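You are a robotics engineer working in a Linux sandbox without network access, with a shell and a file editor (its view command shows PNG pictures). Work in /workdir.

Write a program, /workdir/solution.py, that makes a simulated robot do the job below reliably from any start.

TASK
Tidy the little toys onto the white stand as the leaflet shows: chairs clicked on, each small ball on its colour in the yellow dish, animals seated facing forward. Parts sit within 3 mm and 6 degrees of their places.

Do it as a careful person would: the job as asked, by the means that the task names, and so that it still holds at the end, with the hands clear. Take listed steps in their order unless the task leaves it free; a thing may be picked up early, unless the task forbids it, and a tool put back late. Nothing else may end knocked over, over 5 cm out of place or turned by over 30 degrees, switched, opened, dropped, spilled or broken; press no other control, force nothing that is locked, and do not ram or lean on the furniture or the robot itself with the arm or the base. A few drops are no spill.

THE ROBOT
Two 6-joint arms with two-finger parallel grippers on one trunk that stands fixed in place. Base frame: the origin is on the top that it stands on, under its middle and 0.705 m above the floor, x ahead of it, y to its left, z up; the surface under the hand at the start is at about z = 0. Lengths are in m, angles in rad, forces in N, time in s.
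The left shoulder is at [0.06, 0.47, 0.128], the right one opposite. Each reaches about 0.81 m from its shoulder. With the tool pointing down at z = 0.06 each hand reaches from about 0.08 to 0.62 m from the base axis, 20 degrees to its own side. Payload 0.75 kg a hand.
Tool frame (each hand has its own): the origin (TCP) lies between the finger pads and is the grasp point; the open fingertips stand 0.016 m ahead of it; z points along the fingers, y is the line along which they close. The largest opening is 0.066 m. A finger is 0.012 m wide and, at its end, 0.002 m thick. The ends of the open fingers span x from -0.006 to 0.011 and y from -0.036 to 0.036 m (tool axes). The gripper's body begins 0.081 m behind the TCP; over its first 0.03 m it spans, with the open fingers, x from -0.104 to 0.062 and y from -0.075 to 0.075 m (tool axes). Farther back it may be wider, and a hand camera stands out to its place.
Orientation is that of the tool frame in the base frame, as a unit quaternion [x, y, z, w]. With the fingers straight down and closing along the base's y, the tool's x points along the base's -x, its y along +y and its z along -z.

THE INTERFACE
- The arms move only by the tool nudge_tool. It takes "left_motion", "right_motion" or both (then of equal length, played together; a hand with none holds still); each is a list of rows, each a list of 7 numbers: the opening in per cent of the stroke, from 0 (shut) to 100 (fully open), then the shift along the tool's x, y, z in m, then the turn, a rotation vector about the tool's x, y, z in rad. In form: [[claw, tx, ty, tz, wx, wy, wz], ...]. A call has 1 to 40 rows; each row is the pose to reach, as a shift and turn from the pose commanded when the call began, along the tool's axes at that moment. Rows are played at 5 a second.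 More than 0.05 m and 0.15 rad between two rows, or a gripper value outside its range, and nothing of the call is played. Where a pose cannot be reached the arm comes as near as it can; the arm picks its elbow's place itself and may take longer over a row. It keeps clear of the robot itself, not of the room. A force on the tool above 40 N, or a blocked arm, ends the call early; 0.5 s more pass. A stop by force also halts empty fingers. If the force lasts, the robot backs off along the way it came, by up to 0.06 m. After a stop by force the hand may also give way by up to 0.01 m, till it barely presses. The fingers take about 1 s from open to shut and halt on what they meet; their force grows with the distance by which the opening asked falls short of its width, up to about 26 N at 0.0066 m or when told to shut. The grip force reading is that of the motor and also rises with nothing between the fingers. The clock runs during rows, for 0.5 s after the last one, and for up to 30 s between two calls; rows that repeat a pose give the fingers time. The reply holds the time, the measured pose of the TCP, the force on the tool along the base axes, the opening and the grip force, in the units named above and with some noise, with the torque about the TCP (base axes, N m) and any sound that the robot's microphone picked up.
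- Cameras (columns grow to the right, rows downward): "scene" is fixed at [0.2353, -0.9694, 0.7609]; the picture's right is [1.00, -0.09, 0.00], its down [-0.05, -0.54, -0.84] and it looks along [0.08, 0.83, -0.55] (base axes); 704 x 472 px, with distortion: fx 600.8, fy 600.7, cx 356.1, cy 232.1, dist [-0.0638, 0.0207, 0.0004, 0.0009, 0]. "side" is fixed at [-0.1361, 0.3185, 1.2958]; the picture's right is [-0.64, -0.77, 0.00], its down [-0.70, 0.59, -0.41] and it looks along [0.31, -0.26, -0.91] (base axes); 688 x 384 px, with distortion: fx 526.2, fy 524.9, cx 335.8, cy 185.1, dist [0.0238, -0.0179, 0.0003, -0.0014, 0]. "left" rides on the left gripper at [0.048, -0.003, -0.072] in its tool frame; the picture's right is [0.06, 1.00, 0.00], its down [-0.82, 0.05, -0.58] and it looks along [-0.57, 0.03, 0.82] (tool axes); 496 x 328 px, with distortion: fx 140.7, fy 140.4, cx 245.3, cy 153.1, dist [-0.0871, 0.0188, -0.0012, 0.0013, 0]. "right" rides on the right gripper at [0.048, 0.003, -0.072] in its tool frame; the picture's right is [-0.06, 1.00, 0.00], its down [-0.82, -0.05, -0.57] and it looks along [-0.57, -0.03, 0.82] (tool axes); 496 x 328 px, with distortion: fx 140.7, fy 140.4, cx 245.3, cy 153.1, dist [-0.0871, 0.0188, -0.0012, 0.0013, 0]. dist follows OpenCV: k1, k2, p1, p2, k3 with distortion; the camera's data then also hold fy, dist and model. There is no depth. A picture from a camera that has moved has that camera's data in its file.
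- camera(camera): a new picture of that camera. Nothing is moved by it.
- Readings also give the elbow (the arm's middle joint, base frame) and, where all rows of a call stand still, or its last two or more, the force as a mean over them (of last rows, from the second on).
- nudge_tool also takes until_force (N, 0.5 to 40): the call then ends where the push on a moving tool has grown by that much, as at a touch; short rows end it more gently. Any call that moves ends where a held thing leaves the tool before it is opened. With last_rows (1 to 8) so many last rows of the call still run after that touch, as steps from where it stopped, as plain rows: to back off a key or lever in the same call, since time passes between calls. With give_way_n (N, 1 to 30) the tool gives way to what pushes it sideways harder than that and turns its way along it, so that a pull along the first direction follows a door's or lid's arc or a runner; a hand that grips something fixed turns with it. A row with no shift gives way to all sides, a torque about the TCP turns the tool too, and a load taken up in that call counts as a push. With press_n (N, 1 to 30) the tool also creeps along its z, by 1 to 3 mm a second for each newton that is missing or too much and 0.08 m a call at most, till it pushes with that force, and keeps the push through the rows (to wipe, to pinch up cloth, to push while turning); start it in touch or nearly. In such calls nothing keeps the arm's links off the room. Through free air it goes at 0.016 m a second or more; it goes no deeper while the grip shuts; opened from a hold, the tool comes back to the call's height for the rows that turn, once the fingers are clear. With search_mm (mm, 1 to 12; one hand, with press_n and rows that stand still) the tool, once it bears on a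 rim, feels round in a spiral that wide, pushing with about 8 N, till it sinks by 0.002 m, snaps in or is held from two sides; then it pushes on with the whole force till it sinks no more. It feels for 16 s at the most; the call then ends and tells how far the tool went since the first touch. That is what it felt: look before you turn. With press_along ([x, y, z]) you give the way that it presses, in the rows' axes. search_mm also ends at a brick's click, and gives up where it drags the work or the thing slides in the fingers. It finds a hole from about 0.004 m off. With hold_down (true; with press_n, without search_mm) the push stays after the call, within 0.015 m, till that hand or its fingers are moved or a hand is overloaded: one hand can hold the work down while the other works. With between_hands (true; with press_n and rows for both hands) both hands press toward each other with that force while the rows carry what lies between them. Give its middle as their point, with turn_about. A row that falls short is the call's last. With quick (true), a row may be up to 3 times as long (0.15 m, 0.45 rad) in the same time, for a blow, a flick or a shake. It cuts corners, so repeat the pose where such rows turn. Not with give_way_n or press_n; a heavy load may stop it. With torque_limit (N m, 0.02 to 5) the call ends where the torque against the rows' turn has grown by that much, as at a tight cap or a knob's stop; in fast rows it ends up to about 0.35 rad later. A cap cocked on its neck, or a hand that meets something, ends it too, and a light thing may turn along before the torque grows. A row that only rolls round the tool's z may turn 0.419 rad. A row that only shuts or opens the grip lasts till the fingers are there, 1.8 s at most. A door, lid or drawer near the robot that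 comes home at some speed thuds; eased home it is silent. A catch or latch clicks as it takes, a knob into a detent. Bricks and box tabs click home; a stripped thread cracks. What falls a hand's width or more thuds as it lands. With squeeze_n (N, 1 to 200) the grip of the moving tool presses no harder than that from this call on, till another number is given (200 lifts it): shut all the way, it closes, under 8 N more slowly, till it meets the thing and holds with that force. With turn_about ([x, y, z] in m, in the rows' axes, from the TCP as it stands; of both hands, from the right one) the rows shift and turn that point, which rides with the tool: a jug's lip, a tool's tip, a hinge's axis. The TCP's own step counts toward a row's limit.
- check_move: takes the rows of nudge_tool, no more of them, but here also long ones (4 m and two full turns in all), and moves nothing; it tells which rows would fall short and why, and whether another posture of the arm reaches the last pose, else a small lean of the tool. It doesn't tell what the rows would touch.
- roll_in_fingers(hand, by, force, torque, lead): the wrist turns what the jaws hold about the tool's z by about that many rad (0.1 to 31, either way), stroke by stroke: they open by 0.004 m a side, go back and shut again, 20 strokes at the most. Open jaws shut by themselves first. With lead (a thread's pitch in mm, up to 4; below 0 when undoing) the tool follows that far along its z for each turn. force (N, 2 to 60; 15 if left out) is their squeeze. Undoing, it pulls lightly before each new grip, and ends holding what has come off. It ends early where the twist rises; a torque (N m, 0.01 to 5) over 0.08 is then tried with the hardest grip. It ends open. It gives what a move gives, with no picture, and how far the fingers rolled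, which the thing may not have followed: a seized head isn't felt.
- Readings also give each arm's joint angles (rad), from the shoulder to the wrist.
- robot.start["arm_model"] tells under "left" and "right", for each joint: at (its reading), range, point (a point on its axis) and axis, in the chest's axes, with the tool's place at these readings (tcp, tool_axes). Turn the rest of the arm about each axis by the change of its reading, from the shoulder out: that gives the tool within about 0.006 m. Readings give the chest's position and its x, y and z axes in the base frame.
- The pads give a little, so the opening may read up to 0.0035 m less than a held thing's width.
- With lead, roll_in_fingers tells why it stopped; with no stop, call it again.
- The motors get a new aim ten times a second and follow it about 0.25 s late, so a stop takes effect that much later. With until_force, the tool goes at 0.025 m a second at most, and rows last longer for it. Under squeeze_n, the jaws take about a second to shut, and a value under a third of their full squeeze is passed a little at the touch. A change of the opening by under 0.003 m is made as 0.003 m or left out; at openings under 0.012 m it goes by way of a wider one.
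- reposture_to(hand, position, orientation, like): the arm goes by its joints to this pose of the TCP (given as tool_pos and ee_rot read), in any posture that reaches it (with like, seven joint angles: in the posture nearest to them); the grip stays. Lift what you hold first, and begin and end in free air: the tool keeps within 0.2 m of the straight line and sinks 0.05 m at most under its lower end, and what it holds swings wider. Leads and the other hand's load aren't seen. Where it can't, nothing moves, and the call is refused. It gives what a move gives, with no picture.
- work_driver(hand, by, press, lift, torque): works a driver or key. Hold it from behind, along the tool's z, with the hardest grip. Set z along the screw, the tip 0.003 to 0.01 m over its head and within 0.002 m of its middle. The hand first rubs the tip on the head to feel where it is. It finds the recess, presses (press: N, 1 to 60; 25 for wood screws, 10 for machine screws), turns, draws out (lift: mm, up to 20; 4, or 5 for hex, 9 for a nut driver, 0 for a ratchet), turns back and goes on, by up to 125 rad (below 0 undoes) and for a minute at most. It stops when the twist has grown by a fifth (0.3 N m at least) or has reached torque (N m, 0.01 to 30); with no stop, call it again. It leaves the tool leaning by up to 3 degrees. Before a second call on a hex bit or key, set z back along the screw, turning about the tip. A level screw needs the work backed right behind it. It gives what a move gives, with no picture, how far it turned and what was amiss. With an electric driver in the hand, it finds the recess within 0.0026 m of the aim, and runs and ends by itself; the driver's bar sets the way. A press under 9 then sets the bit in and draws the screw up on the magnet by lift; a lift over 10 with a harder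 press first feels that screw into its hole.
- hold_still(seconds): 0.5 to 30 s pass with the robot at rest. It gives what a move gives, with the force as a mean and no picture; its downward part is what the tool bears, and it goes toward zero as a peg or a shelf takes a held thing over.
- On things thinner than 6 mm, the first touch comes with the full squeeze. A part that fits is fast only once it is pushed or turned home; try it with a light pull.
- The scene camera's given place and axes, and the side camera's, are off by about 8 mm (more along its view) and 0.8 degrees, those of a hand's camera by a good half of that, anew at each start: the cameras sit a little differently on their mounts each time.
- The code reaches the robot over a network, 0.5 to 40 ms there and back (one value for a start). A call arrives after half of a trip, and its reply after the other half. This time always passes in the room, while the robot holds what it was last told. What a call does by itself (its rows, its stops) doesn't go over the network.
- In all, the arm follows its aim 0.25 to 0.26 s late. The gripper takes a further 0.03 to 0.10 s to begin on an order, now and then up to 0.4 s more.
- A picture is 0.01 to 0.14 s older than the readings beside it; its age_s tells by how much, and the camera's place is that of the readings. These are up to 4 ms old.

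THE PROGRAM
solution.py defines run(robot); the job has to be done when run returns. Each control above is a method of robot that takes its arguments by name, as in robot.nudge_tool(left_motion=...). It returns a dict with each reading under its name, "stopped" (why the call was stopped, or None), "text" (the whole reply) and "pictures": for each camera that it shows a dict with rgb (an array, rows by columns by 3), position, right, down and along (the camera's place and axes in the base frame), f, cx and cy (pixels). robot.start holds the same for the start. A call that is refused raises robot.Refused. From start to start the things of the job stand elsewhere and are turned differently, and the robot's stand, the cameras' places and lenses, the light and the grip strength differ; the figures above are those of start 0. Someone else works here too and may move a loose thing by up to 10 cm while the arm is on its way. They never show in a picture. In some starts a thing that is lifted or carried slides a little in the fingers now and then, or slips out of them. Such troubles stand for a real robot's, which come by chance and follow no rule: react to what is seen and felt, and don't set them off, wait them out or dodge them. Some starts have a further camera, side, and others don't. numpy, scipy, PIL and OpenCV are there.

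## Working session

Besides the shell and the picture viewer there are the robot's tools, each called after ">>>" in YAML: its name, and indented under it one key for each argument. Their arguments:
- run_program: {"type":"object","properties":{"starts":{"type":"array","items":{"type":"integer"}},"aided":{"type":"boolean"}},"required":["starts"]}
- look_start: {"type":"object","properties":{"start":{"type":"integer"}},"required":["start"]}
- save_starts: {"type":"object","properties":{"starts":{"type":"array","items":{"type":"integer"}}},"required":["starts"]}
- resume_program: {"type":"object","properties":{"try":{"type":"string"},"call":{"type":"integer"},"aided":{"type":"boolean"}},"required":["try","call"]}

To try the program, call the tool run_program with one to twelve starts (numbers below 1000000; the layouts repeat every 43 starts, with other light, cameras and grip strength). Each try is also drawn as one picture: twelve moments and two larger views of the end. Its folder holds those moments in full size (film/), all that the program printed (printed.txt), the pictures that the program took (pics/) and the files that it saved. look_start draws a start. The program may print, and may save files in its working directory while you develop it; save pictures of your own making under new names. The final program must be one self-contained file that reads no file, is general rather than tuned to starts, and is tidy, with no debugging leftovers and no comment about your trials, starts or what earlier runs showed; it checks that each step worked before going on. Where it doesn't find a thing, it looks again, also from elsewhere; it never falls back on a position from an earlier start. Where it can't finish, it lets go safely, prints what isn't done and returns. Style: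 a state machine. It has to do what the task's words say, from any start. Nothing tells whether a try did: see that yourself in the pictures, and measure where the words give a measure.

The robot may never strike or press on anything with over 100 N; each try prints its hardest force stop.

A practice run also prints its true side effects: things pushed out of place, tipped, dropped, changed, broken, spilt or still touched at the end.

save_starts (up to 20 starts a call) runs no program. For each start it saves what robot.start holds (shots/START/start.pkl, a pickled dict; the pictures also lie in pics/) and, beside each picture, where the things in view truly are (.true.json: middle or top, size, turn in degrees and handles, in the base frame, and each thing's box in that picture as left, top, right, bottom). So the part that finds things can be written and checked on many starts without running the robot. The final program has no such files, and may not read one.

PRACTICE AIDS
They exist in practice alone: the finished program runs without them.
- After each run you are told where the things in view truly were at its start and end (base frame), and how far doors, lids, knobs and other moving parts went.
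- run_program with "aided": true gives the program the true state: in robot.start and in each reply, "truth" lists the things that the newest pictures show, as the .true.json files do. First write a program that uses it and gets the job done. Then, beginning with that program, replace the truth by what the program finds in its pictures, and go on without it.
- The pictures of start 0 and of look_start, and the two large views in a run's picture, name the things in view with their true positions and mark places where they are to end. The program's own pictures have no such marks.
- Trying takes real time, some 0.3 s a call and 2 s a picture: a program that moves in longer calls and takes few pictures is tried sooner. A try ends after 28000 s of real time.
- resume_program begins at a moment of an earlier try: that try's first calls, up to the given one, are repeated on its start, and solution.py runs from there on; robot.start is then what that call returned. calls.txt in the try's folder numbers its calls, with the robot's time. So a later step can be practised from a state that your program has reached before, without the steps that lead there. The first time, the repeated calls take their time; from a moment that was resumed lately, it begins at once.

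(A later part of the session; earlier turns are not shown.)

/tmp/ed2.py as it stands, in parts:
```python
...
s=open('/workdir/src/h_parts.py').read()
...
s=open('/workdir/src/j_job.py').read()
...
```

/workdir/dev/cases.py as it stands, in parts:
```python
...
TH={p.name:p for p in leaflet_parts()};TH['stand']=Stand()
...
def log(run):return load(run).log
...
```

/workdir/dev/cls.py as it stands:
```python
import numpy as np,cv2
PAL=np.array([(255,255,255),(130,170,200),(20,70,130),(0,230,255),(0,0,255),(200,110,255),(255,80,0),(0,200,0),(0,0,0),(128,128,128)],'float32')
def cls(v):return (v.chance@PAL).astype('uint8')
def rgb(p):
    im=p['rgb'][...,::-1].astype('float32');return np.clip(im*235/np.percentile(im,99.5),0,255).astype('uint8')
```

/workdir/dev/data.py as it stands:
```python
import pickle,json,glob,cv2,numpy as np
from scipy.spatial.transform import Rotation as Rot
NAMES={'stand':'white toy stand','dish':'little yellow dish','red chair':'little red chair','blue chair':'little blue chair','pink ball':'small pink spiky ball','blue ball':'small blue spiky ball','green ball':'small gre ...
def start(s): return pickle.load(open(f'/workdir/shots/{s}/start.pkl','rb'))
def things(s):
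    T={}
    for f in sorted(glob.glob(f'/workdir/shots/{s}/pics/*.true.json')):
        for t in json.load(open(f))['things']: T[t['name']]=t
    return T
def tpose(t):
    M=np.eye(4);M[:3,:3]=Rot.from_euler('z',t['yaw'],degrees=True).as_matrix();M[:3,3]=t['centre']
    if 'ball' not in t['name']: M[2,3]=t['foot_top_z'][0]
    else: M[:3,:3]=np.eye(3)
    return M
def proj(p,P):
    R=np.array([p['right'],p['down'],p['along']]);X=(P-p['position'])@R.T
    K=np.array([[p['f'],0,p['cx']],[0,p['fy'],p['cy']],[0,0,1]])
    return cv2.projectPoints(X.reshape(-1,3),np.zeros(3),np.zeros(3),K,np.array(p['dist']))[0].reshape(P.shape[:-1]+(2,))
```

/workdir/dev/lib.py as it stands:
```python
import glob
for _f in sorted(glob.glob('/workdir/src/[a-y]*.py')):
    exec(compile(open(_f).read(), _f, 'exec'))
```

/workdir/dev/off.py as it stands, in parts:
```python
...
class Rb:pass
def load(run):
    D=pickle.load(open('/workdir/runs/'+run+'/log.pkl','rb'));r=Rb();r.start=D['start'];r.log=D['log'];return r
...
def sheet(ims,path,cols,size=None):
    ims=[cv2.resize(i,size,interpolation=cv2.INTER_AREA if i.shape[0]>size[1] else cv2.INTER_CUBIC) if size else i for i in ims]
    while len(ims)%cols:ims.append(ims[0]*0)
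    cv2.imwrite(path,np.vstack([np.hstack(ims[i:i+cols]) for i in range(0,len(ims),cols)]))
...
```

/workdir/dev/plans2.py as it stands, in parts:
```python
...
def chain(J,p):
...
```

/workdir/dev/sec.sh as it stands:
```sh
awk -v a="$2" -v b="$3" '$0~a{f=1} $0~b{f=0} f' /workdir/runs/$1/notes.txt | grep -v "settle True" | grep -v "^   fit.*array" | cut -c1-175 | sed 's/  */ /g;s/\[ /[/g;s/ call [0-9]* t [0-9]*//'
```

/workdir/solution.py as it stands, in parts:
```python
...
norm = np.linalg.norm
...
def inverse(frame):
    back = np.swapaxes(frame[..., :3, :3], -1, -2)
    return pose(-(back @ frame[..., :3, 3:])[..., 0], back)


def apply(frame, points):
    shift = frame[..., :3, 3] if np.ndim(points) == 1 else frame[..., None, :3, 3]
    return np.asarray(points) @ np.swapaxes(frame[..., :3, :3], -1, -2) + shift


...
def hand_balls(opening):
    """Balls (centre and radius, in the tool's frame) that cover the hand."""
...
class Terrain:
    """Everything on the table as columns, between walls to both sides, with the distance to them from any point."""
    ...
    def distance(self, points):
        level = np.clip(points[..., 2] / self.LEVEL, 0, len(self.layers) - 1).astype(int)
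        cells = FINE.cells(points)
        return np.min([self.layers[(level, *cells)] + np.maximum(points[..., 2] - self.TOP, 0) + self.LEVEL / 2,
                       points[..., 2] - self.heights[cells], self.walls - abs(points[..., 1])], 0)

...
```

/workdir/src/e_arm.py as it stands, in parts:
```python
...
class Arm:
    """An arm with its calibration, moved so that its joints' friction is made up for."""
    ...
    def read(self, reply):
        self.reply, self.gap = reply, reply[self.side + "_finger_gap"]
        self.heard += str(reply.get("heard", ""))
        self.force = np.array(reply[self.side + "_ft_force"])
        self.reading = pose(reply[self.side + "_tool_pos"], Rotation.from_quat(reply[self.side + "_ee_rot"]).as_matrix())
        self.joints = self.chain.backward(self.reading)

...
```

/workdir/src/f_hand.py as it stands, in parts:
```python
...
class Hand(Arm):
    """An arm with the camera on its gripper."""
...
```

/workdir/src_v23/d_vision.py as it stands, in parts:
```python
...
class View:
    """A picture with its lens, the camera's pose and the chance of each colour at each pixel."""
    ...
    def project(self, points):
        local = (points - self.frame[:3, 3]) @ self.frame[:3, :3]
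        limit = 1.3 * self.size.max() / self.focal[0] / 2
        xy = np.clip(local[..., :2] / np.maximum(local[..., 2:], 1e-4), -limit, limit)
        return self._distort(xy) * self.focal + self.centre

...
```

```bash
cd /workdir && bash dev/sec.sh 025_start13 "PLAN bear" "REVIEW" | head -90; echo ======; bash dev/sec.sh 025_start35 "PLAN bear" "REVIEW" | head -80
```

```text
PLAN bear left
 grip lean 30 head -60 stopover None
APPROACH bear right
 fit bear sc 0.73 sup 0.88 n 75 [-0.7 -0.1 0. -0.6 0.1 0.4] 
 fit bear sc 0.79 sup 0.90 n 78 [0.2 0.2 0.6 0.1 -0. -0.2] 
 fit bear sc 0.74 sup 0.83 n 90 [-0.7 -0.3 -0.2 0.2 -0. -0.1] 
GRASP bear right
 gap 33.4
CARRY bear right
 fit bear sc 0.75 sup 0.85 n 87 [-0.9 0.1 0.2 -0.1 1.2 -0.2] 
 call 288 HEARD thud STOPPED None
 DROPPED
RECOVER bear right
CARRY bear right
LET_GO bear right
FIND bear right
 stand True [-0.9 2.1 -1.2 -0.2 0.3 -0.1]
 found at [437.4 -183.9 23.3] tilt 90 {'centre': [0.472, -0.194, 0.025], 'yaw': -111.0, 'tilt': 91}
PLAN bear right
 grip lean 90 head 30 stopover [118. -12.4 19.7]
APPROACH bear right
 fit bear sc 0.47 sup 0.63 n 96 [-0.9 -0.5 2. 0.1 0.1 0. ] 
 fit bear sc 0.49 sup 0.64 n 113 [-0.1 -0. 0.5 0.2 0.1 0.3] 
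 fit bear sc 0.46 sup 0.60 n 113 [-0.1 -0.2 0.5 0.2 0.1 0.1] 
GRASP bear right
 call 309 HEARD None STOPPED stopped in row 14 (right hand): the held thing left the tool; the commanded pose is now the measured one
RECOVER bear right
CARRY bear right
 to stopover [118. -12.4 19.7]
LET_GO bear right
FIND bear right
 found at [472. -185.3 25.4] tilt 86 {'centre': [0.51, -0.186, 0.028], 'yaw': -97.0, 'tilt': 86}
PLAN bear right
 grip lean 108 head 100 stopover [114.9 -16. 21.3]
APPROACH bear right
 fit bear sc 0.51 sup 0.70 n 157 [0.2 0.2 0.1 0. 0.4 0. ] 
 fit bear sc 0.51 sup 0.69 n 169 [0. -0. 0.9 -0.1 0.4 0.2] 
 fit bear sc 0.52 sup 0.68 n 160 [-0.5 -0.2 1. 0.2 0.4 -0.1] 
GRASP bear right
 call 329 HEARD None STOPPED stopped in row 19 (right hand): the held thing left the tool; the commanded pose is now the measured one
RECOVER bear right
CARRY bear right
 to stopover [114.9 -16. 21.3]
LET_GO bear right
FIND bear right
 found at [472.8 -186.1 26. ] tilt 86 {'centre': [0.51, -0.174, 0.028], 'yaw': -79.0, 'tilt': 86}
PLAN bear right
 grip lean 114 head 130 stopover [119.9 -10.7 21.3]
APPROACH bear right
 fit bear sc 0.56 sup 0.72 n 125 [0. -0.1 -0.1 -0. 0.3 0.1] 
 fit bear sc 0.51 sup 0.65 n 132 [0.3 0.2 0.2 -0.1 0.1 0.1] 
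 fit bear sc 0.52 sup 0.64 n 127 [-0.7 0. 0.7 0.3 0.1 -0.1] 
GRASP bear right
 gap 32.3
CARRY bear right
 fit bear sc 0.53 sup 0.65 n 130 [0.4 0.3 0.1 0.2 0.2 -0.3] 
 to stopover [119.9 -10.7 21.3]
LOWER bear right
 fit bear sc 0.52 sup 0.63 n 129 [-0.3 -0.7 -0.8 -4.4 3.8 0.9] EST [42.6 -241.9 33.3 -102.7 13.5 -88.5] TRUE [73.9 -226. 1.6] yaw -66 tilt 89
 push from [-0. -0.4 13.5 0. 0. 0.1] to [0.9 0.1 3.2 0.3 -0.2 0.2] f [-0.1 -5.9 -1.8]
RELEASE bear right
 fit bear sc 0.53 sup 0.65 n 113 EST [44.7 -241. -29.2 -101.3 18.9 -82.9] TRUE [75.5 -224.5 -61.4] yaw -64 tilt 92
PLAN bear right
 grip lean 54 head 130 stopover [107.5 0. 0. ]
APPROACH bear right
 fit bear sc 0.62 sup 0.78 n 116 [-0.5 -1.8 -0.9 0.2 -0.1 0.9] 
 fit bear sc 0.64 sup 0.79 n 145 [0.3 0.3 0.1 0.2 -0.2 -0.3] 
 fit bear sc 0.61 sup 0.75 n 188 [0.3 0.1 0.2 0.6 -0.3 -0. ] 
GRASP bear right
 gap 32.3
CARRY bear right
 fit bear sc 0.69 sup 0.81 n 201 [-0.7 -0.3 0.4 0.4 0.7 0.8] 
 to stopover [107.5 0. 0. ]
LOWER bear right
 fit bear sc 0.65 sup 0.82 n 200 [0. -0.4 0. -0.3 -0.2 0.3] EST [30.2 -249.8 9.8 -0.4 -0.3 100.5] TRUE [27.4 -248.5 8.6] yaw 101 tilt 1
 push from [0. -0.9 11.7 -0.4 0.1 -0.1] to [-0.7 0.4 3.5 0.1 0.4 -0.5] f [-2.9 -4. -0.3]
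RELEASE bear right
 fit bear sc 0.69 sup 0.84 n 129 EST [27.8 -249.8 -48. 0.4 0.7 99.3] TRUE [26.1 -249.1 -49.4] yaw 100 tilt 0
PLAN bear right
 grip lean 6 head -70 stopover None
APPROACH bear left
 fit bear sc 0.75 sup 0.86 n 79 [1.7 1.3 -0.6 0.2 -0.5 0.6] 
 fit bear sc 0.77 sup 0.87 n 87 [-0. -0.2 0.6 -0.3 -0.1 -0.5] 
 fit bear sc 0.77 sup 0.85 n 107 [0.3 0.4 0.4 0.3 -0.1 -0. ] 
GRASP bear left
 gap 34.5
CARRY bear left
 fit bear sc 0.73 sup 0.81 n 97 [-0.1 -0.4 0.3 -0.4 -0.1 -0.2] 
LOWER bear left
 fit bear sc 0.62 sup 0.74 n 91 [0. 0.1 -0.1 0.1 -0. 0.4] EST [-0.1 -2.7 63.5 -0.5 -0.4 0.2] TRUE [-4.1 -1.8 60.6] yaw 0 tilt 1
======
PLAN bear left
 grip lean 24 head 110 stopover None
APPROACH bear left
 fit bear sc 0.66 sup 0.79 n 65 [-1.6 1.5 0.7 0. -0.1 -1.2] 
 fit bear sc 0.66 sup 0.79 n 76 [0.5 -0.2 0.8 -0.2 -0.3 0.2] 
 fit bear sc 0.68 sup 0.80 n 90 [-0.6 0.2 -0. 0.1 0. 0.6] 
GRASP bear left
 gap 34.5
CARRY bear left
 fit bear sc 0.60 sup 0.71 n 75 [-1.2 -0.5 -0.6 -0.9 0.6 -0.3] 
 DROPPED
RECOVER bear left
CARRY bear left
LET_GO bear left
FIND bear left
 found at [468.9 7. 11.6] tilt 57 {'centre': [0.434, 0.005, 0.031], 'yaw': 2.0, 'tilt': 60}
PLAN bear left
 grip lean 42 head 160 stopover None
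APPROACH bear left
 fit bear sc 0.50 sup 0.60 n 84 [0.4 0.1 -1.2 0.1 -0.2 2. ] 
 fit bear sc 0.48 sup 0.58 n 93 [-0.3 -0.2 0.6 0.3 -0.2 -0.6] 
 fit bear sc 0.51 sup 0.60 n 102 [0.2 0.2 -0.7 0.2 -0.6 0.1] 
 call 358 HEARD None STOPPED stopped in row 6 (left hand): the force on the tool passed its limit at 40 N (the readings are from after the stop); the commanded pose is now t
RECOVER bear left
PLAN bear left
 grip lean 54 head 150 stopover [145. -37.5 0. ]
APPROACH bear right
 fit bear sc 0.58 sup 0.68 n 118 [1. -1.3 1. 0.3 -0.5 0.1] 
 fit bear sc 0.61 sup 0.71 n 143 [-0.3 0.1 0.7 0.6 -0.7 -0.3] 
 fit bear sc 0.64 sup 0.74 n 189 [0.1 -0.4 0.5 0.9 -0.9 -0.7] 
GRASP bear right
 call 374 HEARD None STOPPED stopped in row 15 (right hand): the held thing left the tool; the commanded pose is now the measured one
RECOVER bear right
CARRY bear right
 to stopover [145. -37.5 0. ]
LET_GO bear right
FIND bear right
 found at [452. 17. -0.4] tilt 0 {'centre': [0.448, 0.008, 0.037], 'yaw': 13.0, 'tilt': 0}
PLAN bear left
 grip lean 18 head -70 stopover None
APPROACH bear left
 fit bear sc 0.64 sup 0.73 n 76 [1.2 -0.1 0.3 -0. -0.1 2.7] 
 fit bear sc 0.67 sup 0.76 n 85 [0.2 0.2 -0.7 0.3 -0. -1.3] 
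 fit bear sc 0.70 sup 0.79 n 110 [0.4 0.2 0.4 0.5 0.2 0.5] 
GRASP bear left
 gap 34.0
CARRY bear left
 fit bear sc 0.65 sup 0.76 n 96 [-0.7 -0.1 0.5 -0.7 -0.1 1. ] 
LOWER bear left
 fit bear sc 0.65 sup 0.77 n 95 [-0.1 0. -0.5 0.3 -0.3 -1.6] EST [2.1 1.2 64. 0.7 0.1 -1.6] TRUE [1.4 1. 64.6] yaw -2 tilt 0
 fit bear sc 0.51 sup 0.62 n 73 [-0.8 -0.7 0.7 -0.8 0.5 -0.4] EST [0.5 -0.4 8.3 -0.6 -1.1 -0.4] TRUE [-0.7 0.3 8.6] yaw -1 tilt 1
 fit bear sc 0.48 sup 0.59 n 75 [-0. 0.4 1. 0.1 1.1 0.5] EST [0.1 -0.3 4.6 -1.3 0.4 0.7] TRUE [0.3 0.2 3.6] yaw 0 tilt 1
RELEASE bear left
 fit bear sc 0.59 sup 0.70 n 70 EST [-0.6 0.6 -0.6 0.2 -0.4 -1.3] TRUE [-0.7 0.3 -0.4] yaw -1 tilt 0
 fit bear sc 0.58 sup 0.69 n 72 EST [-0.5 0.6 -0.1 0.2 -0.3 -2.3] TRUE [-0.7 0.3 -0.4] yaw -1 tilt 0
```

```bash
cd /workdir && sed -n 262,272p runs/025_start35/notes.txt | cut -c1-200; cat dev/show.py | head -30; python dev/show.py 025_start35 352 360 | cut -c1-260; grep -n camera runs/025_start35/calls.txt | sed -n '/35[0-9] /p;/36[0-9] /p'
```

```text
   fit bear sc 0.42 sup 0.54 n 105 (array([470.1,  16.1,  28. ]), 109) 
   found at [468.9   7.   11.6] tilt 57 {'centre': [0.434, 0.005, 0.031], 'yaw': 2.0, 'tilt': 60}
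PLAN bear left call 349 t 776
   grip lean 42 head 160 stopover None
APPROACH bear left call 349 t 776
   fit bear sc 0.50 sup 0.60 n 84 [ 0.4  0.1 -1.2  0.1 -0.2  2. ] 
   fit bear sc 0.48 sup 0.58 n 93 [-0.3 -0.2  0.6  0.3 -0.2 -0.6] 
   fit bear sc 0.51 sup 0.60 n 102 [ 0.2  0.2 -0.7  0.2 -0.6  0.1] 
   call 358 HEARD None STOPPED stopped in row 6 (left hand): the force on the tool passed its limit at 40 N (the readings are from after the stop); the commanded pose is now the measured one
RECOVER bear left call 358 t 818
PLAN bear left call 360 t 821
import sys;sys.path.insert(0,'/workdir/dev')
from off import *
def show(run,a,b):
    r=load(run)
    for i in range(a-1,b):
        n,k,rep=r.log[i]
        if n=='camera':print(i+1,'camera',k['camera']);continue
        s='left' if 'left_motion' in k or k.get('hand')=='left' else 'right'
        extra=[l[:230] for l in rep['text'].split('\n') if not l.split(':')[0].replace('left_','').replace('right_','') in('clock','tool_pos','ee_rot','ft_force','moment','finger_gap','grip_force','joint angles','elbow','chest position','chest axes','mean force') and 'joints allow' not in l]
        rows=k.get(s+'_motion',[[0]])
        print(i+1,n[:5],s,len(rows),'claw %.0f'%rows[-1][0],rep['clock'],rep[s+'_tool_pos'],'gap',rep[s+'_finger_gap'],rep[s+'_grip_force'],'F',rep[s+'_ft_force'],*extra)
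def pics(run,calls,path='v/p.png',cols=3):
    r=load(run);ims=[]
    for c in calls:
        while r.log[c-1][0]!='camera':c+=1
        n,k,rep=r.log[c-1];im=rgb(rep['pictures'][k['camera']]).copy();cv2.putText(im,str(c),(5,20),0,.6,(0,255,255),2);ims.append(im)
    sheet(ims,'/workdir/'+path,cols)
if __name__=='__main__':
    if sys.argv[2]=='p':pics(sys.argv[1],[int(x) for x in sys.argv[3:]])
    else:show(sys.argv[1],int(sys.argv[2]),int(sys.argv[3]))
352 nudge left 8 claw 85 811.1 [0.4157, 0.0172, 0.0993] gap 0.056 0.0 F [1.0, 0.4, -1.8]
353 camera left
354 nudge left 7 claw 85 813.3 [0.417, 0.0157, 0.0831] gap 0.056 0.0 F [-4.5, 6.9, -3.4]
355 camera left
356 nudge left 10 claw 85 816.1 [0.4197, 0.0112, 0.0712] gap 0.056 0.0 F [-2.5, 5.2, 13.8]
357 camera left
358 nudge left 8 claw 85 817.9 [0.4204, 0.0106, 0.072] gap 0.056 0.0 F [-3.4, 4.3, 1.4] stops so far: 1, the hardest at 40 N stopped in row 6 (left hand): the force on the tool passed its limit at 40 N (the readings are from after the stop); the commanded pose
359 repos left 1 claw 0 818.7 [0.4206, 0.0104, 0.072] gap 0.056 0.0 F [-0.6, 0.8, 7.2] stops so far: 1, the hardest at 40 N
360 nudge left 9 claw 85 821.0 [0.4163, 0.0126, 0.0892] gap 0.056 0.0 F [-2.4, 2.4, 1.8] stops so far: 1, the hardest at 40 N
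353:353 811.2 s camera
355:355 813.3 s camera
357:357 816.1 s camera
365:365 843.6 s camera
367:367 845.8 s camera
369:369 848.2 s camera
```

```bash
cd /workdir && python dev/show.py 025_start35 p 346 353 355 357 365 369; sed -n 340,352p runs/025_start35/calls.txt | tr '\n' ';'
```

```text
340 741.0 s nudge_tool;341 743.3 s nudge_tool;342 748.1 s nudge_tool;343 748.1 s camera;344 755.8 s nudge_tool;345 759.9 s nudge_tool;346 760.0 s camera;347 767.6 s nudge_tool;348 775.6 s nudge_tool;349 775.6 s camera;350 801.8 s nudge_tool;351 809.0 s nudge_tool;352 811.1 s nudge_tool;
```

View /workdir/v/p.png

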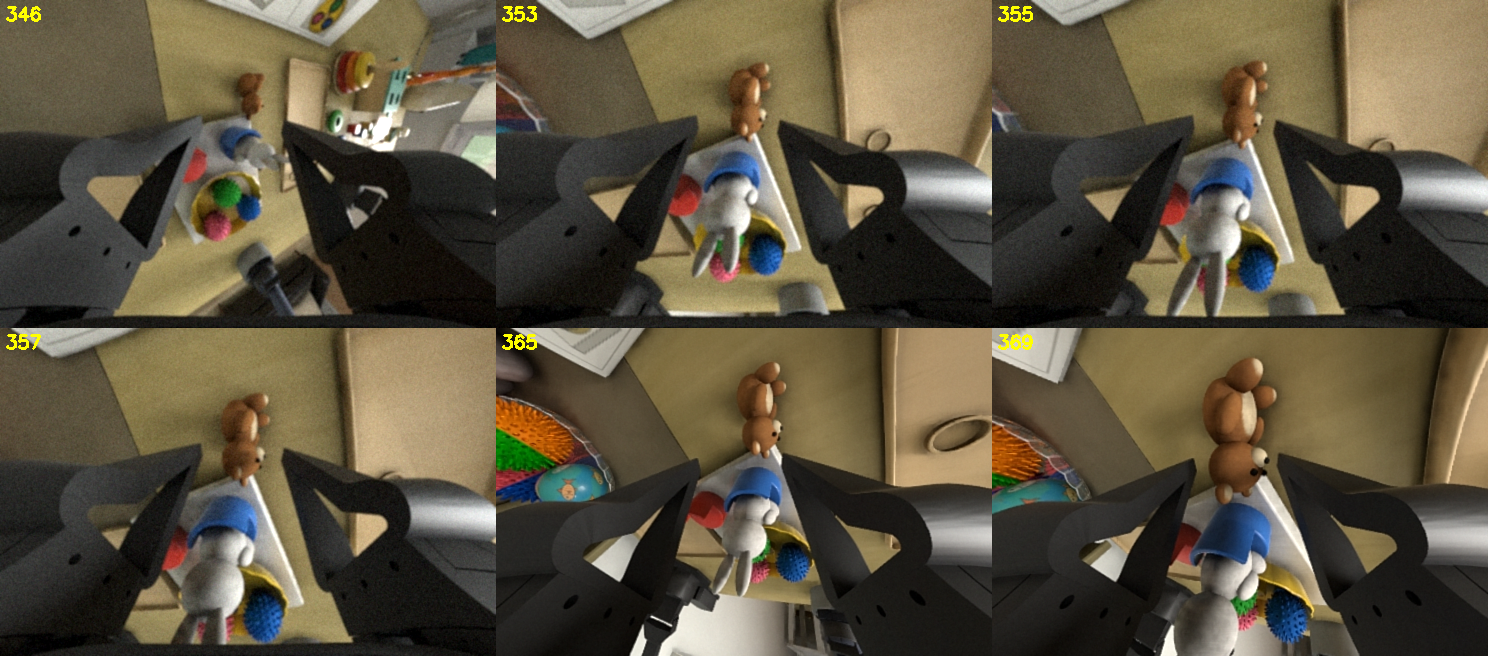

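```bash
cd /workdir && python - <<'EOF'
import sys;sys.path.insert(0,'/workdir/dev')
from off import *
np.set_printoptions(precision=3,suppress=True)
r=load('025_start35');H={s:Hand(r,s) for s in('left','right')}
for c in (351,352,354,356,358):
    n,k,rep=r.log[c-1];h=H['left'];h.read(rep);T=h.reading
    print(c,'joints',h.joints,'elbow',rep['left_elbow'],'wrist',T[:3,3]-h.chain.hand*T[:3,2],'x',T[:3,0],'z',T[:3,2],'mom',rep['left_moment'],'F',rep['left_ft_force'],'last row',np.round(k['left_motion'][-1],3))
    print('    right',rep['right_tool_pos'],rep['right_elbow'])
print(h.chain.low,h.chain.high,h.chain.crook)
print(r.log[355][2]['text'])
T={t['name']:t for e in r.log for t in e[2].get('truth',[])}
for n,t in T.items():
    if t['foot_top_z'][1]>.1:print(n,t['centre'],t['size'])
EOF
```

```text
351 joints [-0.961  0.738  0.737  0.171  1.508  2.317] elbow [0.2009, 0.269, 0.31] wrist [0.372 0.024 0.339] x [ 0.964 -0.129  0.231] z [ 0.229 -0.031 -0.973] mom [0.09, 0.13, 0.05] F [0.7, -1.0, 3.5] last row [84.848 -0.005 -0.045  0.007 -0.163  0.495  2.721]
    right [0.2225, -0.4107, 0.2496] [-0.0511, -0.516, 0.409]
352 joints [-0.973  0.737  0.89   0.203  1.368  2.431] elbow [0.1981, 0.267, 0.3099] wrist [0.367 0.019 0.293] x [ 0.929 -0.284  0.238] z [ 0.245 -0.01  -0.969] mom [-0.14, -0.03, 0.02] F [1.0, 0.4, -1.8] last row [84.848 -0.007  0.002  0.029  0.007  0.026  0.146]
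    right [0.2225, -0.4107, 0.2496] [-0.0511, -0.516, 0.409]
354 joints [-0.975  0.757  0.908  0.21   1.336  2.385] elbow [0.2, 0.2639, 0.305] wrist [0.368 0.016 0.277] x [ 0.938 -0.25   0.241] z [ 0.248 -0.003 -0.969] mom [-0.19, 0.01, -0.03] F [-4.5, 6.9, -3.4] last row [84.848 -0.005  0.003  0.021  0.008 -0.001 -0.035]
    right [0.2225, -0.4107, 0.2496] [-0.0511, -0.516, 0.409]
356 joints [-0.979  0.744  0.979  0.228  1.231  2.364] elbow [0.1978, 0.2651, 0.308] wrist [0.363 0.019 0.263] x [ 0.926 -0.249  0.283] z [ 0.282 -0.039 -0.958] mom [0.19, 0.84, -0.1] F [-2.5, 5.2, 13.8] last row [84.848 -0.011  0.002  0.039  0.005  0.001  0.006]
    right [0.2225, -0.4107, 0.2496] [-0.0511, -0.516, 0.409]
358 joints [-0.982  0.74   0.987  0.24   1.219  2.358] elbow [0.1969, 0.2651, 0.3089] wrist [0.361 0.019 0.263] x [ 0.922 -0.251  0.296] z [ 0.296 -0.041 -0.954] mom [-0.08, 0.16, -0.04] F [-3.4, 4.3, 1.4] last row [84.848 -0.011 -0.002  0.022  0.031 -0.027  0.004]
    right [0.2225, -0.4107, 0.2496] [-0.0511, -0.516, 0.409]
[-3.054 -1.815  0.035 -3.054 -1.833 -3.054] [3.054 1.222 3.107 3.054 2.199 3.054] 0.19578382882877315
clock: 816.1
left_tool_pos: [0.4197, 0.0112, 0.0712]
left_ee_rot: [0.981, -0.127, 0.144, 0.001]
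left_ft_force: [-2.5, 5.2, 13.8]
left_moment: [0.19, 0.84, -0.1]
left_finger_gap: 0.056
left_grip_force: 0.0
left_joint angles: [0.979, 0.744, 0.0, 0.981, -0.23, 1.23, -2.363]
left_elbow: [0.1978, 0.2651, 0.308]
right_tool_pos: [0.2225, -0.4107, 0.2496]
right_ee_rot: [0.046, 0.999, -0.021, -0.003]
right_ft_force: [-0.2, 0.0, 0.1]
right_moment: [0.0, -0.04, 0.01]
right_finger_gap: 0.0565
right_grip_force: 0.1
right_joint angles: [0.391, -0.599, 0.0, 2.037, -0.037, 1.726, 0.476]
right_elbow: [-0.0511, -0.516, 0.409]
left joints allow a turn about the tool's z of: [0.698, -5.411]
chest position: [-0.0001, 0.0, 0.128]
chest axes: [[1.0, 0.0, 0.0002], [0.0, 1.0, 0.0], [-0.0002, 0.0, 1.0]]
little brown bear [0.347, 0.125, 0.086] [0.044, 0.044, 0.074]
little white rabbit [0.357, 0.04, 0.097] [0.044, 0.044, 0.095]Traceback (most recent call last):
  File "<stdin>", line 13, in <module>
KeyError: 'foot_top_z'
```

```bash
cd /workdir && cat dev/replay.py; cat dev/refind.py | head -40
```

```text
"""Replays a try's log through its own program; saves the cases of all fits, and the settle traces."""
import sys,os,pickle,tempfile,numpy as np
run=sys.argv[1];d='/workdir/runs/'+run;D=pickle.load(open(d+'/log.pkl','rb'))
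src=open(d+'/solution.py').read().replace("pickle.dump(dict(log=robot.log,start=robot.start),open('log.pkl','wb'))","pass").replace("x['yaw'],x['tilt'])","x.get('yaw'))")
os.chdir(tempfile.mkdtemp());G={'__name__':'x'};exec(compile(src,'s','exec'),G)
class End(BaseException):pass
class Mock:
    class Refused(Exception):pass
    start=D['start'];i=0
    def __getattr__(s,n):
        def f(**k):
            if s.i>=len(D['log']):raise End
            if D['log'][s.i][0]!=n:
                if n=='reposture_to':raise s.Refused('x')
                print('diverged at',s.i);raise End
            s.i+=1;return D['log'][s.i-1][2]
        return f
M=Mock();C=[];S=[];J=G['_J']
vo=G['Hand'].view_of
def view_of(s,r):
    v=vo(s,r);v.call=M.i;v.gap=s.gap;v.truth=dict(J['job'].robot.truth);return v
G['Hand'].view_of=view_of
def names(j,others):return [([t.name for t in(j.stand,*j.parts) if t.shape is sh][0],fr) for sh,fr in others]
def vs(views):return [dict(call=v.call,side=v.hand.side,frame=v.frame,gap=v.gap,mount=v.hand.mount,tool=v.tool) for v in views]
bf=G['best_fit']
def best_fit(thing,views,others,start,prior,*a,**k):
    f=bf(thing,views,others,start,prior,*a,**k);j=J['job']
    if J['state'] not in('survey','find','find_stand') and thing.name!='stand':
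        C.append(dict(run=run,state=J['state'],name=thing.name,views=vs(views),others=names(j,others),start=start,prior=[n for n in('RESTING','IN_HAND','SEATED') if G[n] is prior][0],frame=f.frame,score=f.score,support=f.support,stand=j.stand.frame,truth=views[-1].truth))
    return f
G['best_fit']=best_fit
ss=G['Job'].sees_stand
def sees(j,views):
    o=j.stand.frame;oth=names(j,j.things(j.stand));r=ss(j,views)
    C.append(dict(run=run,state=J['state'],name='stand',views=vs(views),others=oth,start=o,frame=j.stand.frame,ok=r,truth=views[-1].truth));return r
G['Job'].sees_stand=sees
se=G['Arm'].settle;fo=G['Arm'].follow;cur=[]
def settle(s,t,*a):
    cur.append(dict(run=run,state=J['state'],name=J['job'].part.name,side=s.side,target=t,steps=[],call=M.i));r=se(s,t,*a);c=cur.pop();c['ok']=r;c['end']=G['offset'](t,s.tool);S.append(c);return r
def follow(s,path,*a):
    e=dict(joints=s.joints,goal=path[-1],bias=s.bias,n=len(path),miss=G['offset'](cur[-1]['target'],s.tool)) if cur else None
    r=fo(s,path,*a)
    if cur:cur[-1]['steps'].append(dict(e,got=s.joints,force=s.force))
    return r
G['Arm'].settle=settle;G['Arm'].follow=follow
try:G['run'](M)
except End:pass
pickle.dump(dict(cases=C,settles=S),open(d+'/cases.pkl','wb'));print(run,len(C),len(S),M.i,len(D['log']))
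"""Replays a try's log through its own program; saves the views of every search for a part."""
import sys,os,pickle,tempfile,numpy as np
run=sys.argv[1];d='/workdir/runs/'+run;D=pickle.load(open(d+'/log.pkl','rb'))
src=open(d+'/solution.py').read().replace("pickle.dump(dict(log=robot.log,start=robot.start),open('log.pkl','wb'))","pass")
os.chdir(tempfile.mkdtemp());G={'__name__':'x'};exec(compile(src,'s','exec'),G)
class End(BaseException):pass
class Mock:
    class Refused(Exception):pass
    start=D['start'];i=0
    def __getattr__(s,n):
        def f(**k):
            if s.i>=len(D['log']):raise End
            if D['log'][s.i][0]!=n:
                if n=='reposture_to':raise s.Refused('x')
                print('diverged at',s.i);raise End
            s.i+=1;return D['log'][s.i-1][2]
        return f
M=Mock();C=[];J=G['_J'];vo=G['Hand'].view_of
def view_of(s,r):
    v=vo(s,r);v.call=M.i;v.gap=s.gap;return v
G['Hand'].view_of=view_of
def names(j,others):return [([t.name for t in(j.stand,*j.parts) if t.shape is sh][0],fr) for sh,fr in others]
def vs(views):return [dict(call=v.call,side=v.hand.side,frame=v.frame,gap=v.gap,mount=v.hand.mount,tool=v.tool) for v in views]
la=G['Job'].look_around
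def look_around(j,p,*a):
    J['place']=p;return la(j,p,*a)
G['Job'].look_around=look_around
tf=G['tumbled_fits']
def tumbled(thing,views,others,count):
    j=J['job'];r=tf(thing,views,others,count)
    C.append(dict(run=run,name=thing.name,views=vs(views),others=names(j,others),place=J.get('place'),truth=dict(j.robot.truth),stand=j.stand.frame,ground=j.ground.astype('f2'),smooth=j.smooth,fits=[(f.frame,f.score,f.count) for f in r],errors={h.side:(h.offsets,h.base,h.trim) for h in j.hands}));return r
G['tumbled_fits']=tumbled
try:G['run'](M)
except End:pass
pickle.dump(C,open(d+'/finds.pkl','wb'));print(run,len(C),M.i,len(D['log']))
```

```bash
cd /workdir && cat > dev/upto.py <<'EOF'
"""Replays a try up to a call; returns the program's globals and job."""
import sys,os,pickle,tempfile,numpy as np
class End(BaseException):pass
def upto(run,call):
    d='/workdir/runs/'+run;D=pickle.load(open(d+'/log.pkl','rb'))
    src=open(d+'/solution.py').read().replace("pickle.dump(dict(log=robot.log,start=robot.start),open('log.pkl','wb'))","pass")
    os.chdir(tempfile.mkdtemp());G={'__name__':'x'};exec(compile(src,'s','exec'),G)
    class Mock:
        class Refused(Exception):pass
        start=D['start'];i=0
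        def __getattr__(s,n):
            def f(**k):
                if s.i>=call:raise End
                if D['log'][s.i][0]!=n:
                    if n=='reposture_to':raise s.Refused('x')
                    print('diverged at',s.i);raise End
                s.i+=1;return D['log'][s.i-1][2]
            return f
    try:G['run'](Mock())
    except End:pass
    return G,G['_J']['job']
if __name__=='__main__':
    G,j=upto(sys.argv[1],int(sys.argv[2]))
    pickle.dump(dict(frames={t.name:t.frame for t in(j.stand,*j.parts)},grip=j.grip,ground=j.ground,smooth=j.smooth,tool=j.hand.tool,side=j.hand.side,part=j.part.name,stopover=j.stopover,held=j.hand.held,errors={h.side:(h.offsets,h.base,h.trim) for h in j.hands}),open('/tmp/state.pkl','wb'))
EOF
OMP_NUM_THREADS=1 python dev/upto.py 025_start35 357; cat > /tmp/q.py <<'EOF'
import sys;sys.path.insert(0,'/workdir/dev')
from cases import *
S=pickle.load(open('/tmp/state.pkl','rb'));F=S['frames'];p=TH['bear']
print({n:f[:3,3]*1e3 for n,f in F.items()})
t=Terrain(S['ground'],[(TH[n].shape,f) for n,f in F.items() if n!='bear'],.51)
B=hand_balls(p.opening)
for T in (F['bear']@S['grip'],S['tool']):
    print(T[:3,3]*1e3,T[:3,:3].round(2).tolist());P=apply(T,B[:,:3]);d=t.distance(P)-B[:,3]
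    R=apply(F['rabbit'],TH['rabbit'].shape.points)
    for i in list(np.argsort(d)[:3])+list(range(len(B)-10,len(B))):print('  ',B[i]*1e3,P[i]*1e3,'%.1f'%(d[i]*1e3),'euclid to rabbit %.1f'%((norm(R-P[i],axis=1).min()-B[i,3])*1e3))
    Q=apply(inverse(T),R)*1e3;print('ear tips in tool',Q[np.argsort(Q[:,2])[:6]], 'top',R[:,2].max())
EOF
python /tmp/q.py
```

```text
{'stand': array([293.9,  80.5,   0.7]), 'blue chair': array([366. ,  48.8,  27.2]), 'red chair': array([353.2, 131.9,  28. ]), 'dish': array([256.3,  74.5,  28. ]), 'blue ball': array([243. ,  39.3,  56.6]), 'pink ball': array([233. , 103.4,  56.4]), 'green ball': array([292.8,  80.3,  56.5]), 'rabbit': array([361.5,  48.4,  50.1]), 'bear': array([469.2,   7. ,  10.3])}
[419.9  21.   43.9] [[0.91, -0.29, 0.3], [-0.31, -0.95, 0.03], [0.27, -0.12, -0.95]]
   [   0.  -15. -111.   30.] [391.2  31.9 151.7] -1.8 euclid to rabbit -5.3
   [ -45.    0. -120.   25.] [343.3  31.5 146.2] 1.7 euclid to rabbit -1.6
   [-16. -43. -62.  13.] [399.4  65.  103.9] 11.2 euclid to rabbit 10.0
   [   0.  -45. -111.   30.] [400.   60.4 155.3] 13.7 euclid to rabbit 6.4
   [   0.  -15. -111.   30.] [391.2  31.9 151.7] -1.8 euclid to rabbit -5.3
   [   0.   15. -111.   30.] [382.5   3.4 148.1] 12.7 euclid to rabbit 6.3
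   [   0.   45. -111.   30.] [373.8 -25.1 144.4] 34.7 euclid to rabbit 31.0
   [   0.    0. -150.   42.] [375.3  16.5 187.1] 20.2 euclid to rabbit 6.1
   [   0.    0. -200.   45.] [360.4  14.9 234.8] 67.7 euclid to rabbit 48.4
   [ 48.   0. -86.  18.] [438.    3.4 139.1] 57.6 euclid to rabbit 57.9
   [  45.    0. -112.   20.] [427.5   3.5 163.1] 65.7 euclid to rabbit 50.9
   [ -45.    0. -120.   25.] [343.3  31.5 146.2] 1.7 euclid to rabbit -1.6
   [ -80.    0. -116.   28.] [312.6  42.6 132.8] 25.2 euclid to rabbit 15.2
ear tips in tool [[ -35.3  -31.7 -111.7]
 [ -36.1  -32.4 -111.6]
 [ -34.6  -31.6 -111.5]
 [ -36.3  -33.4 -111.4]
 [ -26.6  -14.4 -111.4]
 [ -26.4  -13.3 -111.3]] top 0.144793028884104
[424.   16.1  74.2] [[0.9, -0.29, 0.32], [-0.31, -0.95, -0.01], [0.31, -0.09, -0.95]]
   [-23.6 -33.8 -43.9   0. ] [398.6  56.1 111.4] 19.2 euclid to rabbit 20.1
   [-28. -35. -56.   0.] [391.1  58.7 121.6] 22.2 euclid to rabbit 17.8
   [-14. -43. -76.  13.] [399.7  62.3 145.6] 23.2 euclid to rabbit 20.3
   [   0.  -45. -111.   30.] [401.6  60.4 183.2] 44.3 euclid to rabbit 23.1
   [   0.  -15. -111.   30.] [392.8  31.8 180.6] 32.7 euclid to rabbit 14.0
   [   0.   15. -111.   30.] [384.    3.3 178. ] 41.2 euclid to rabbit 20.5
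   [   0.   45. -111.   30.] [375.2 -25.3 175.4] 62.7 euclid to rabbit 40.3
   [   0.    0. -150.   42.] [375.9  18.1 216.3] 52.2 euclid to rabbit 32.8
   [   0.    0. -200.   45.] [359.9  18.7 263.6] 92.8 euclid to rabbit 75.9
   [ 48.   0. -86.  18.] [439.7   2.6 170.5] 86.1 euclid to rabbit 65.7
   [  45.    0. -112.   20.] [428.6   3.8 194.2] 96.2 euclid to rabbit 65.2
   [ -45.    0. -120.   25.] [345.   31.4 173.9] 27.2 euclid to rabbit 12.1
   [ -80.    0. -116.   28.] [314.8  42.1 159.3] 37.7 euclid to rabbit 25.3
ear tips in tool [[-46.3 -29.8 -86.7]
 [-45.5 -29.  -86.6]
 [-46.5 -30.8 -86.5]
 [-44.8 -28.9 -86.5]
 [-46.1 -31.4 -86.3]
 [-44.4 -29.6 -86.2]] top 0.144793028884104
```

```bash
cd /workdir && cat > dev/body.py <<'EOF'
import sys;sys.path.insert(0,'/workdir/dev')
from off import *
ims=[]
for s in (0,3):
  r=Rb();r.start=data.start(s)
  for cam in('scene','side'):
    if cam not in r.start['pictures']:continue
    p=r.start['pictures'][cam];v=View(p)
    for side in('right','left'):
        a=Arm(r,side);B=hand_balls(.066);P=apply(a.reading,B[:,:3]);px=v.project(P);rad=B[:,3]*v.focal[0]/norm(P-v.frame[:3,3],axis=1)
        im=cv2.resize(rgb(p),None,fx=3,fy=3,interpolation=cv2.INTER_CUBIC);raw=im.copy()
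        for q,k in zip(px,rad):cv2.circle(im,tuple(np.rint(q*3+1).astype(int)),max(int(k*3),1),(0,255,0),1)
        c=v.project(apply(a.reading,np.array([[-.02,0,-.09]])))[0]*3
        if side=='right' or cam=='side':ims+=[cv2.getRectSubPix(x,(500,500),tuple(map(float,c))) for x in(raw,im)]
sheet(ims[:6],'/workdir/v/p.png',3)
EOF
python dev/body.py
```

```text
(no output)
```

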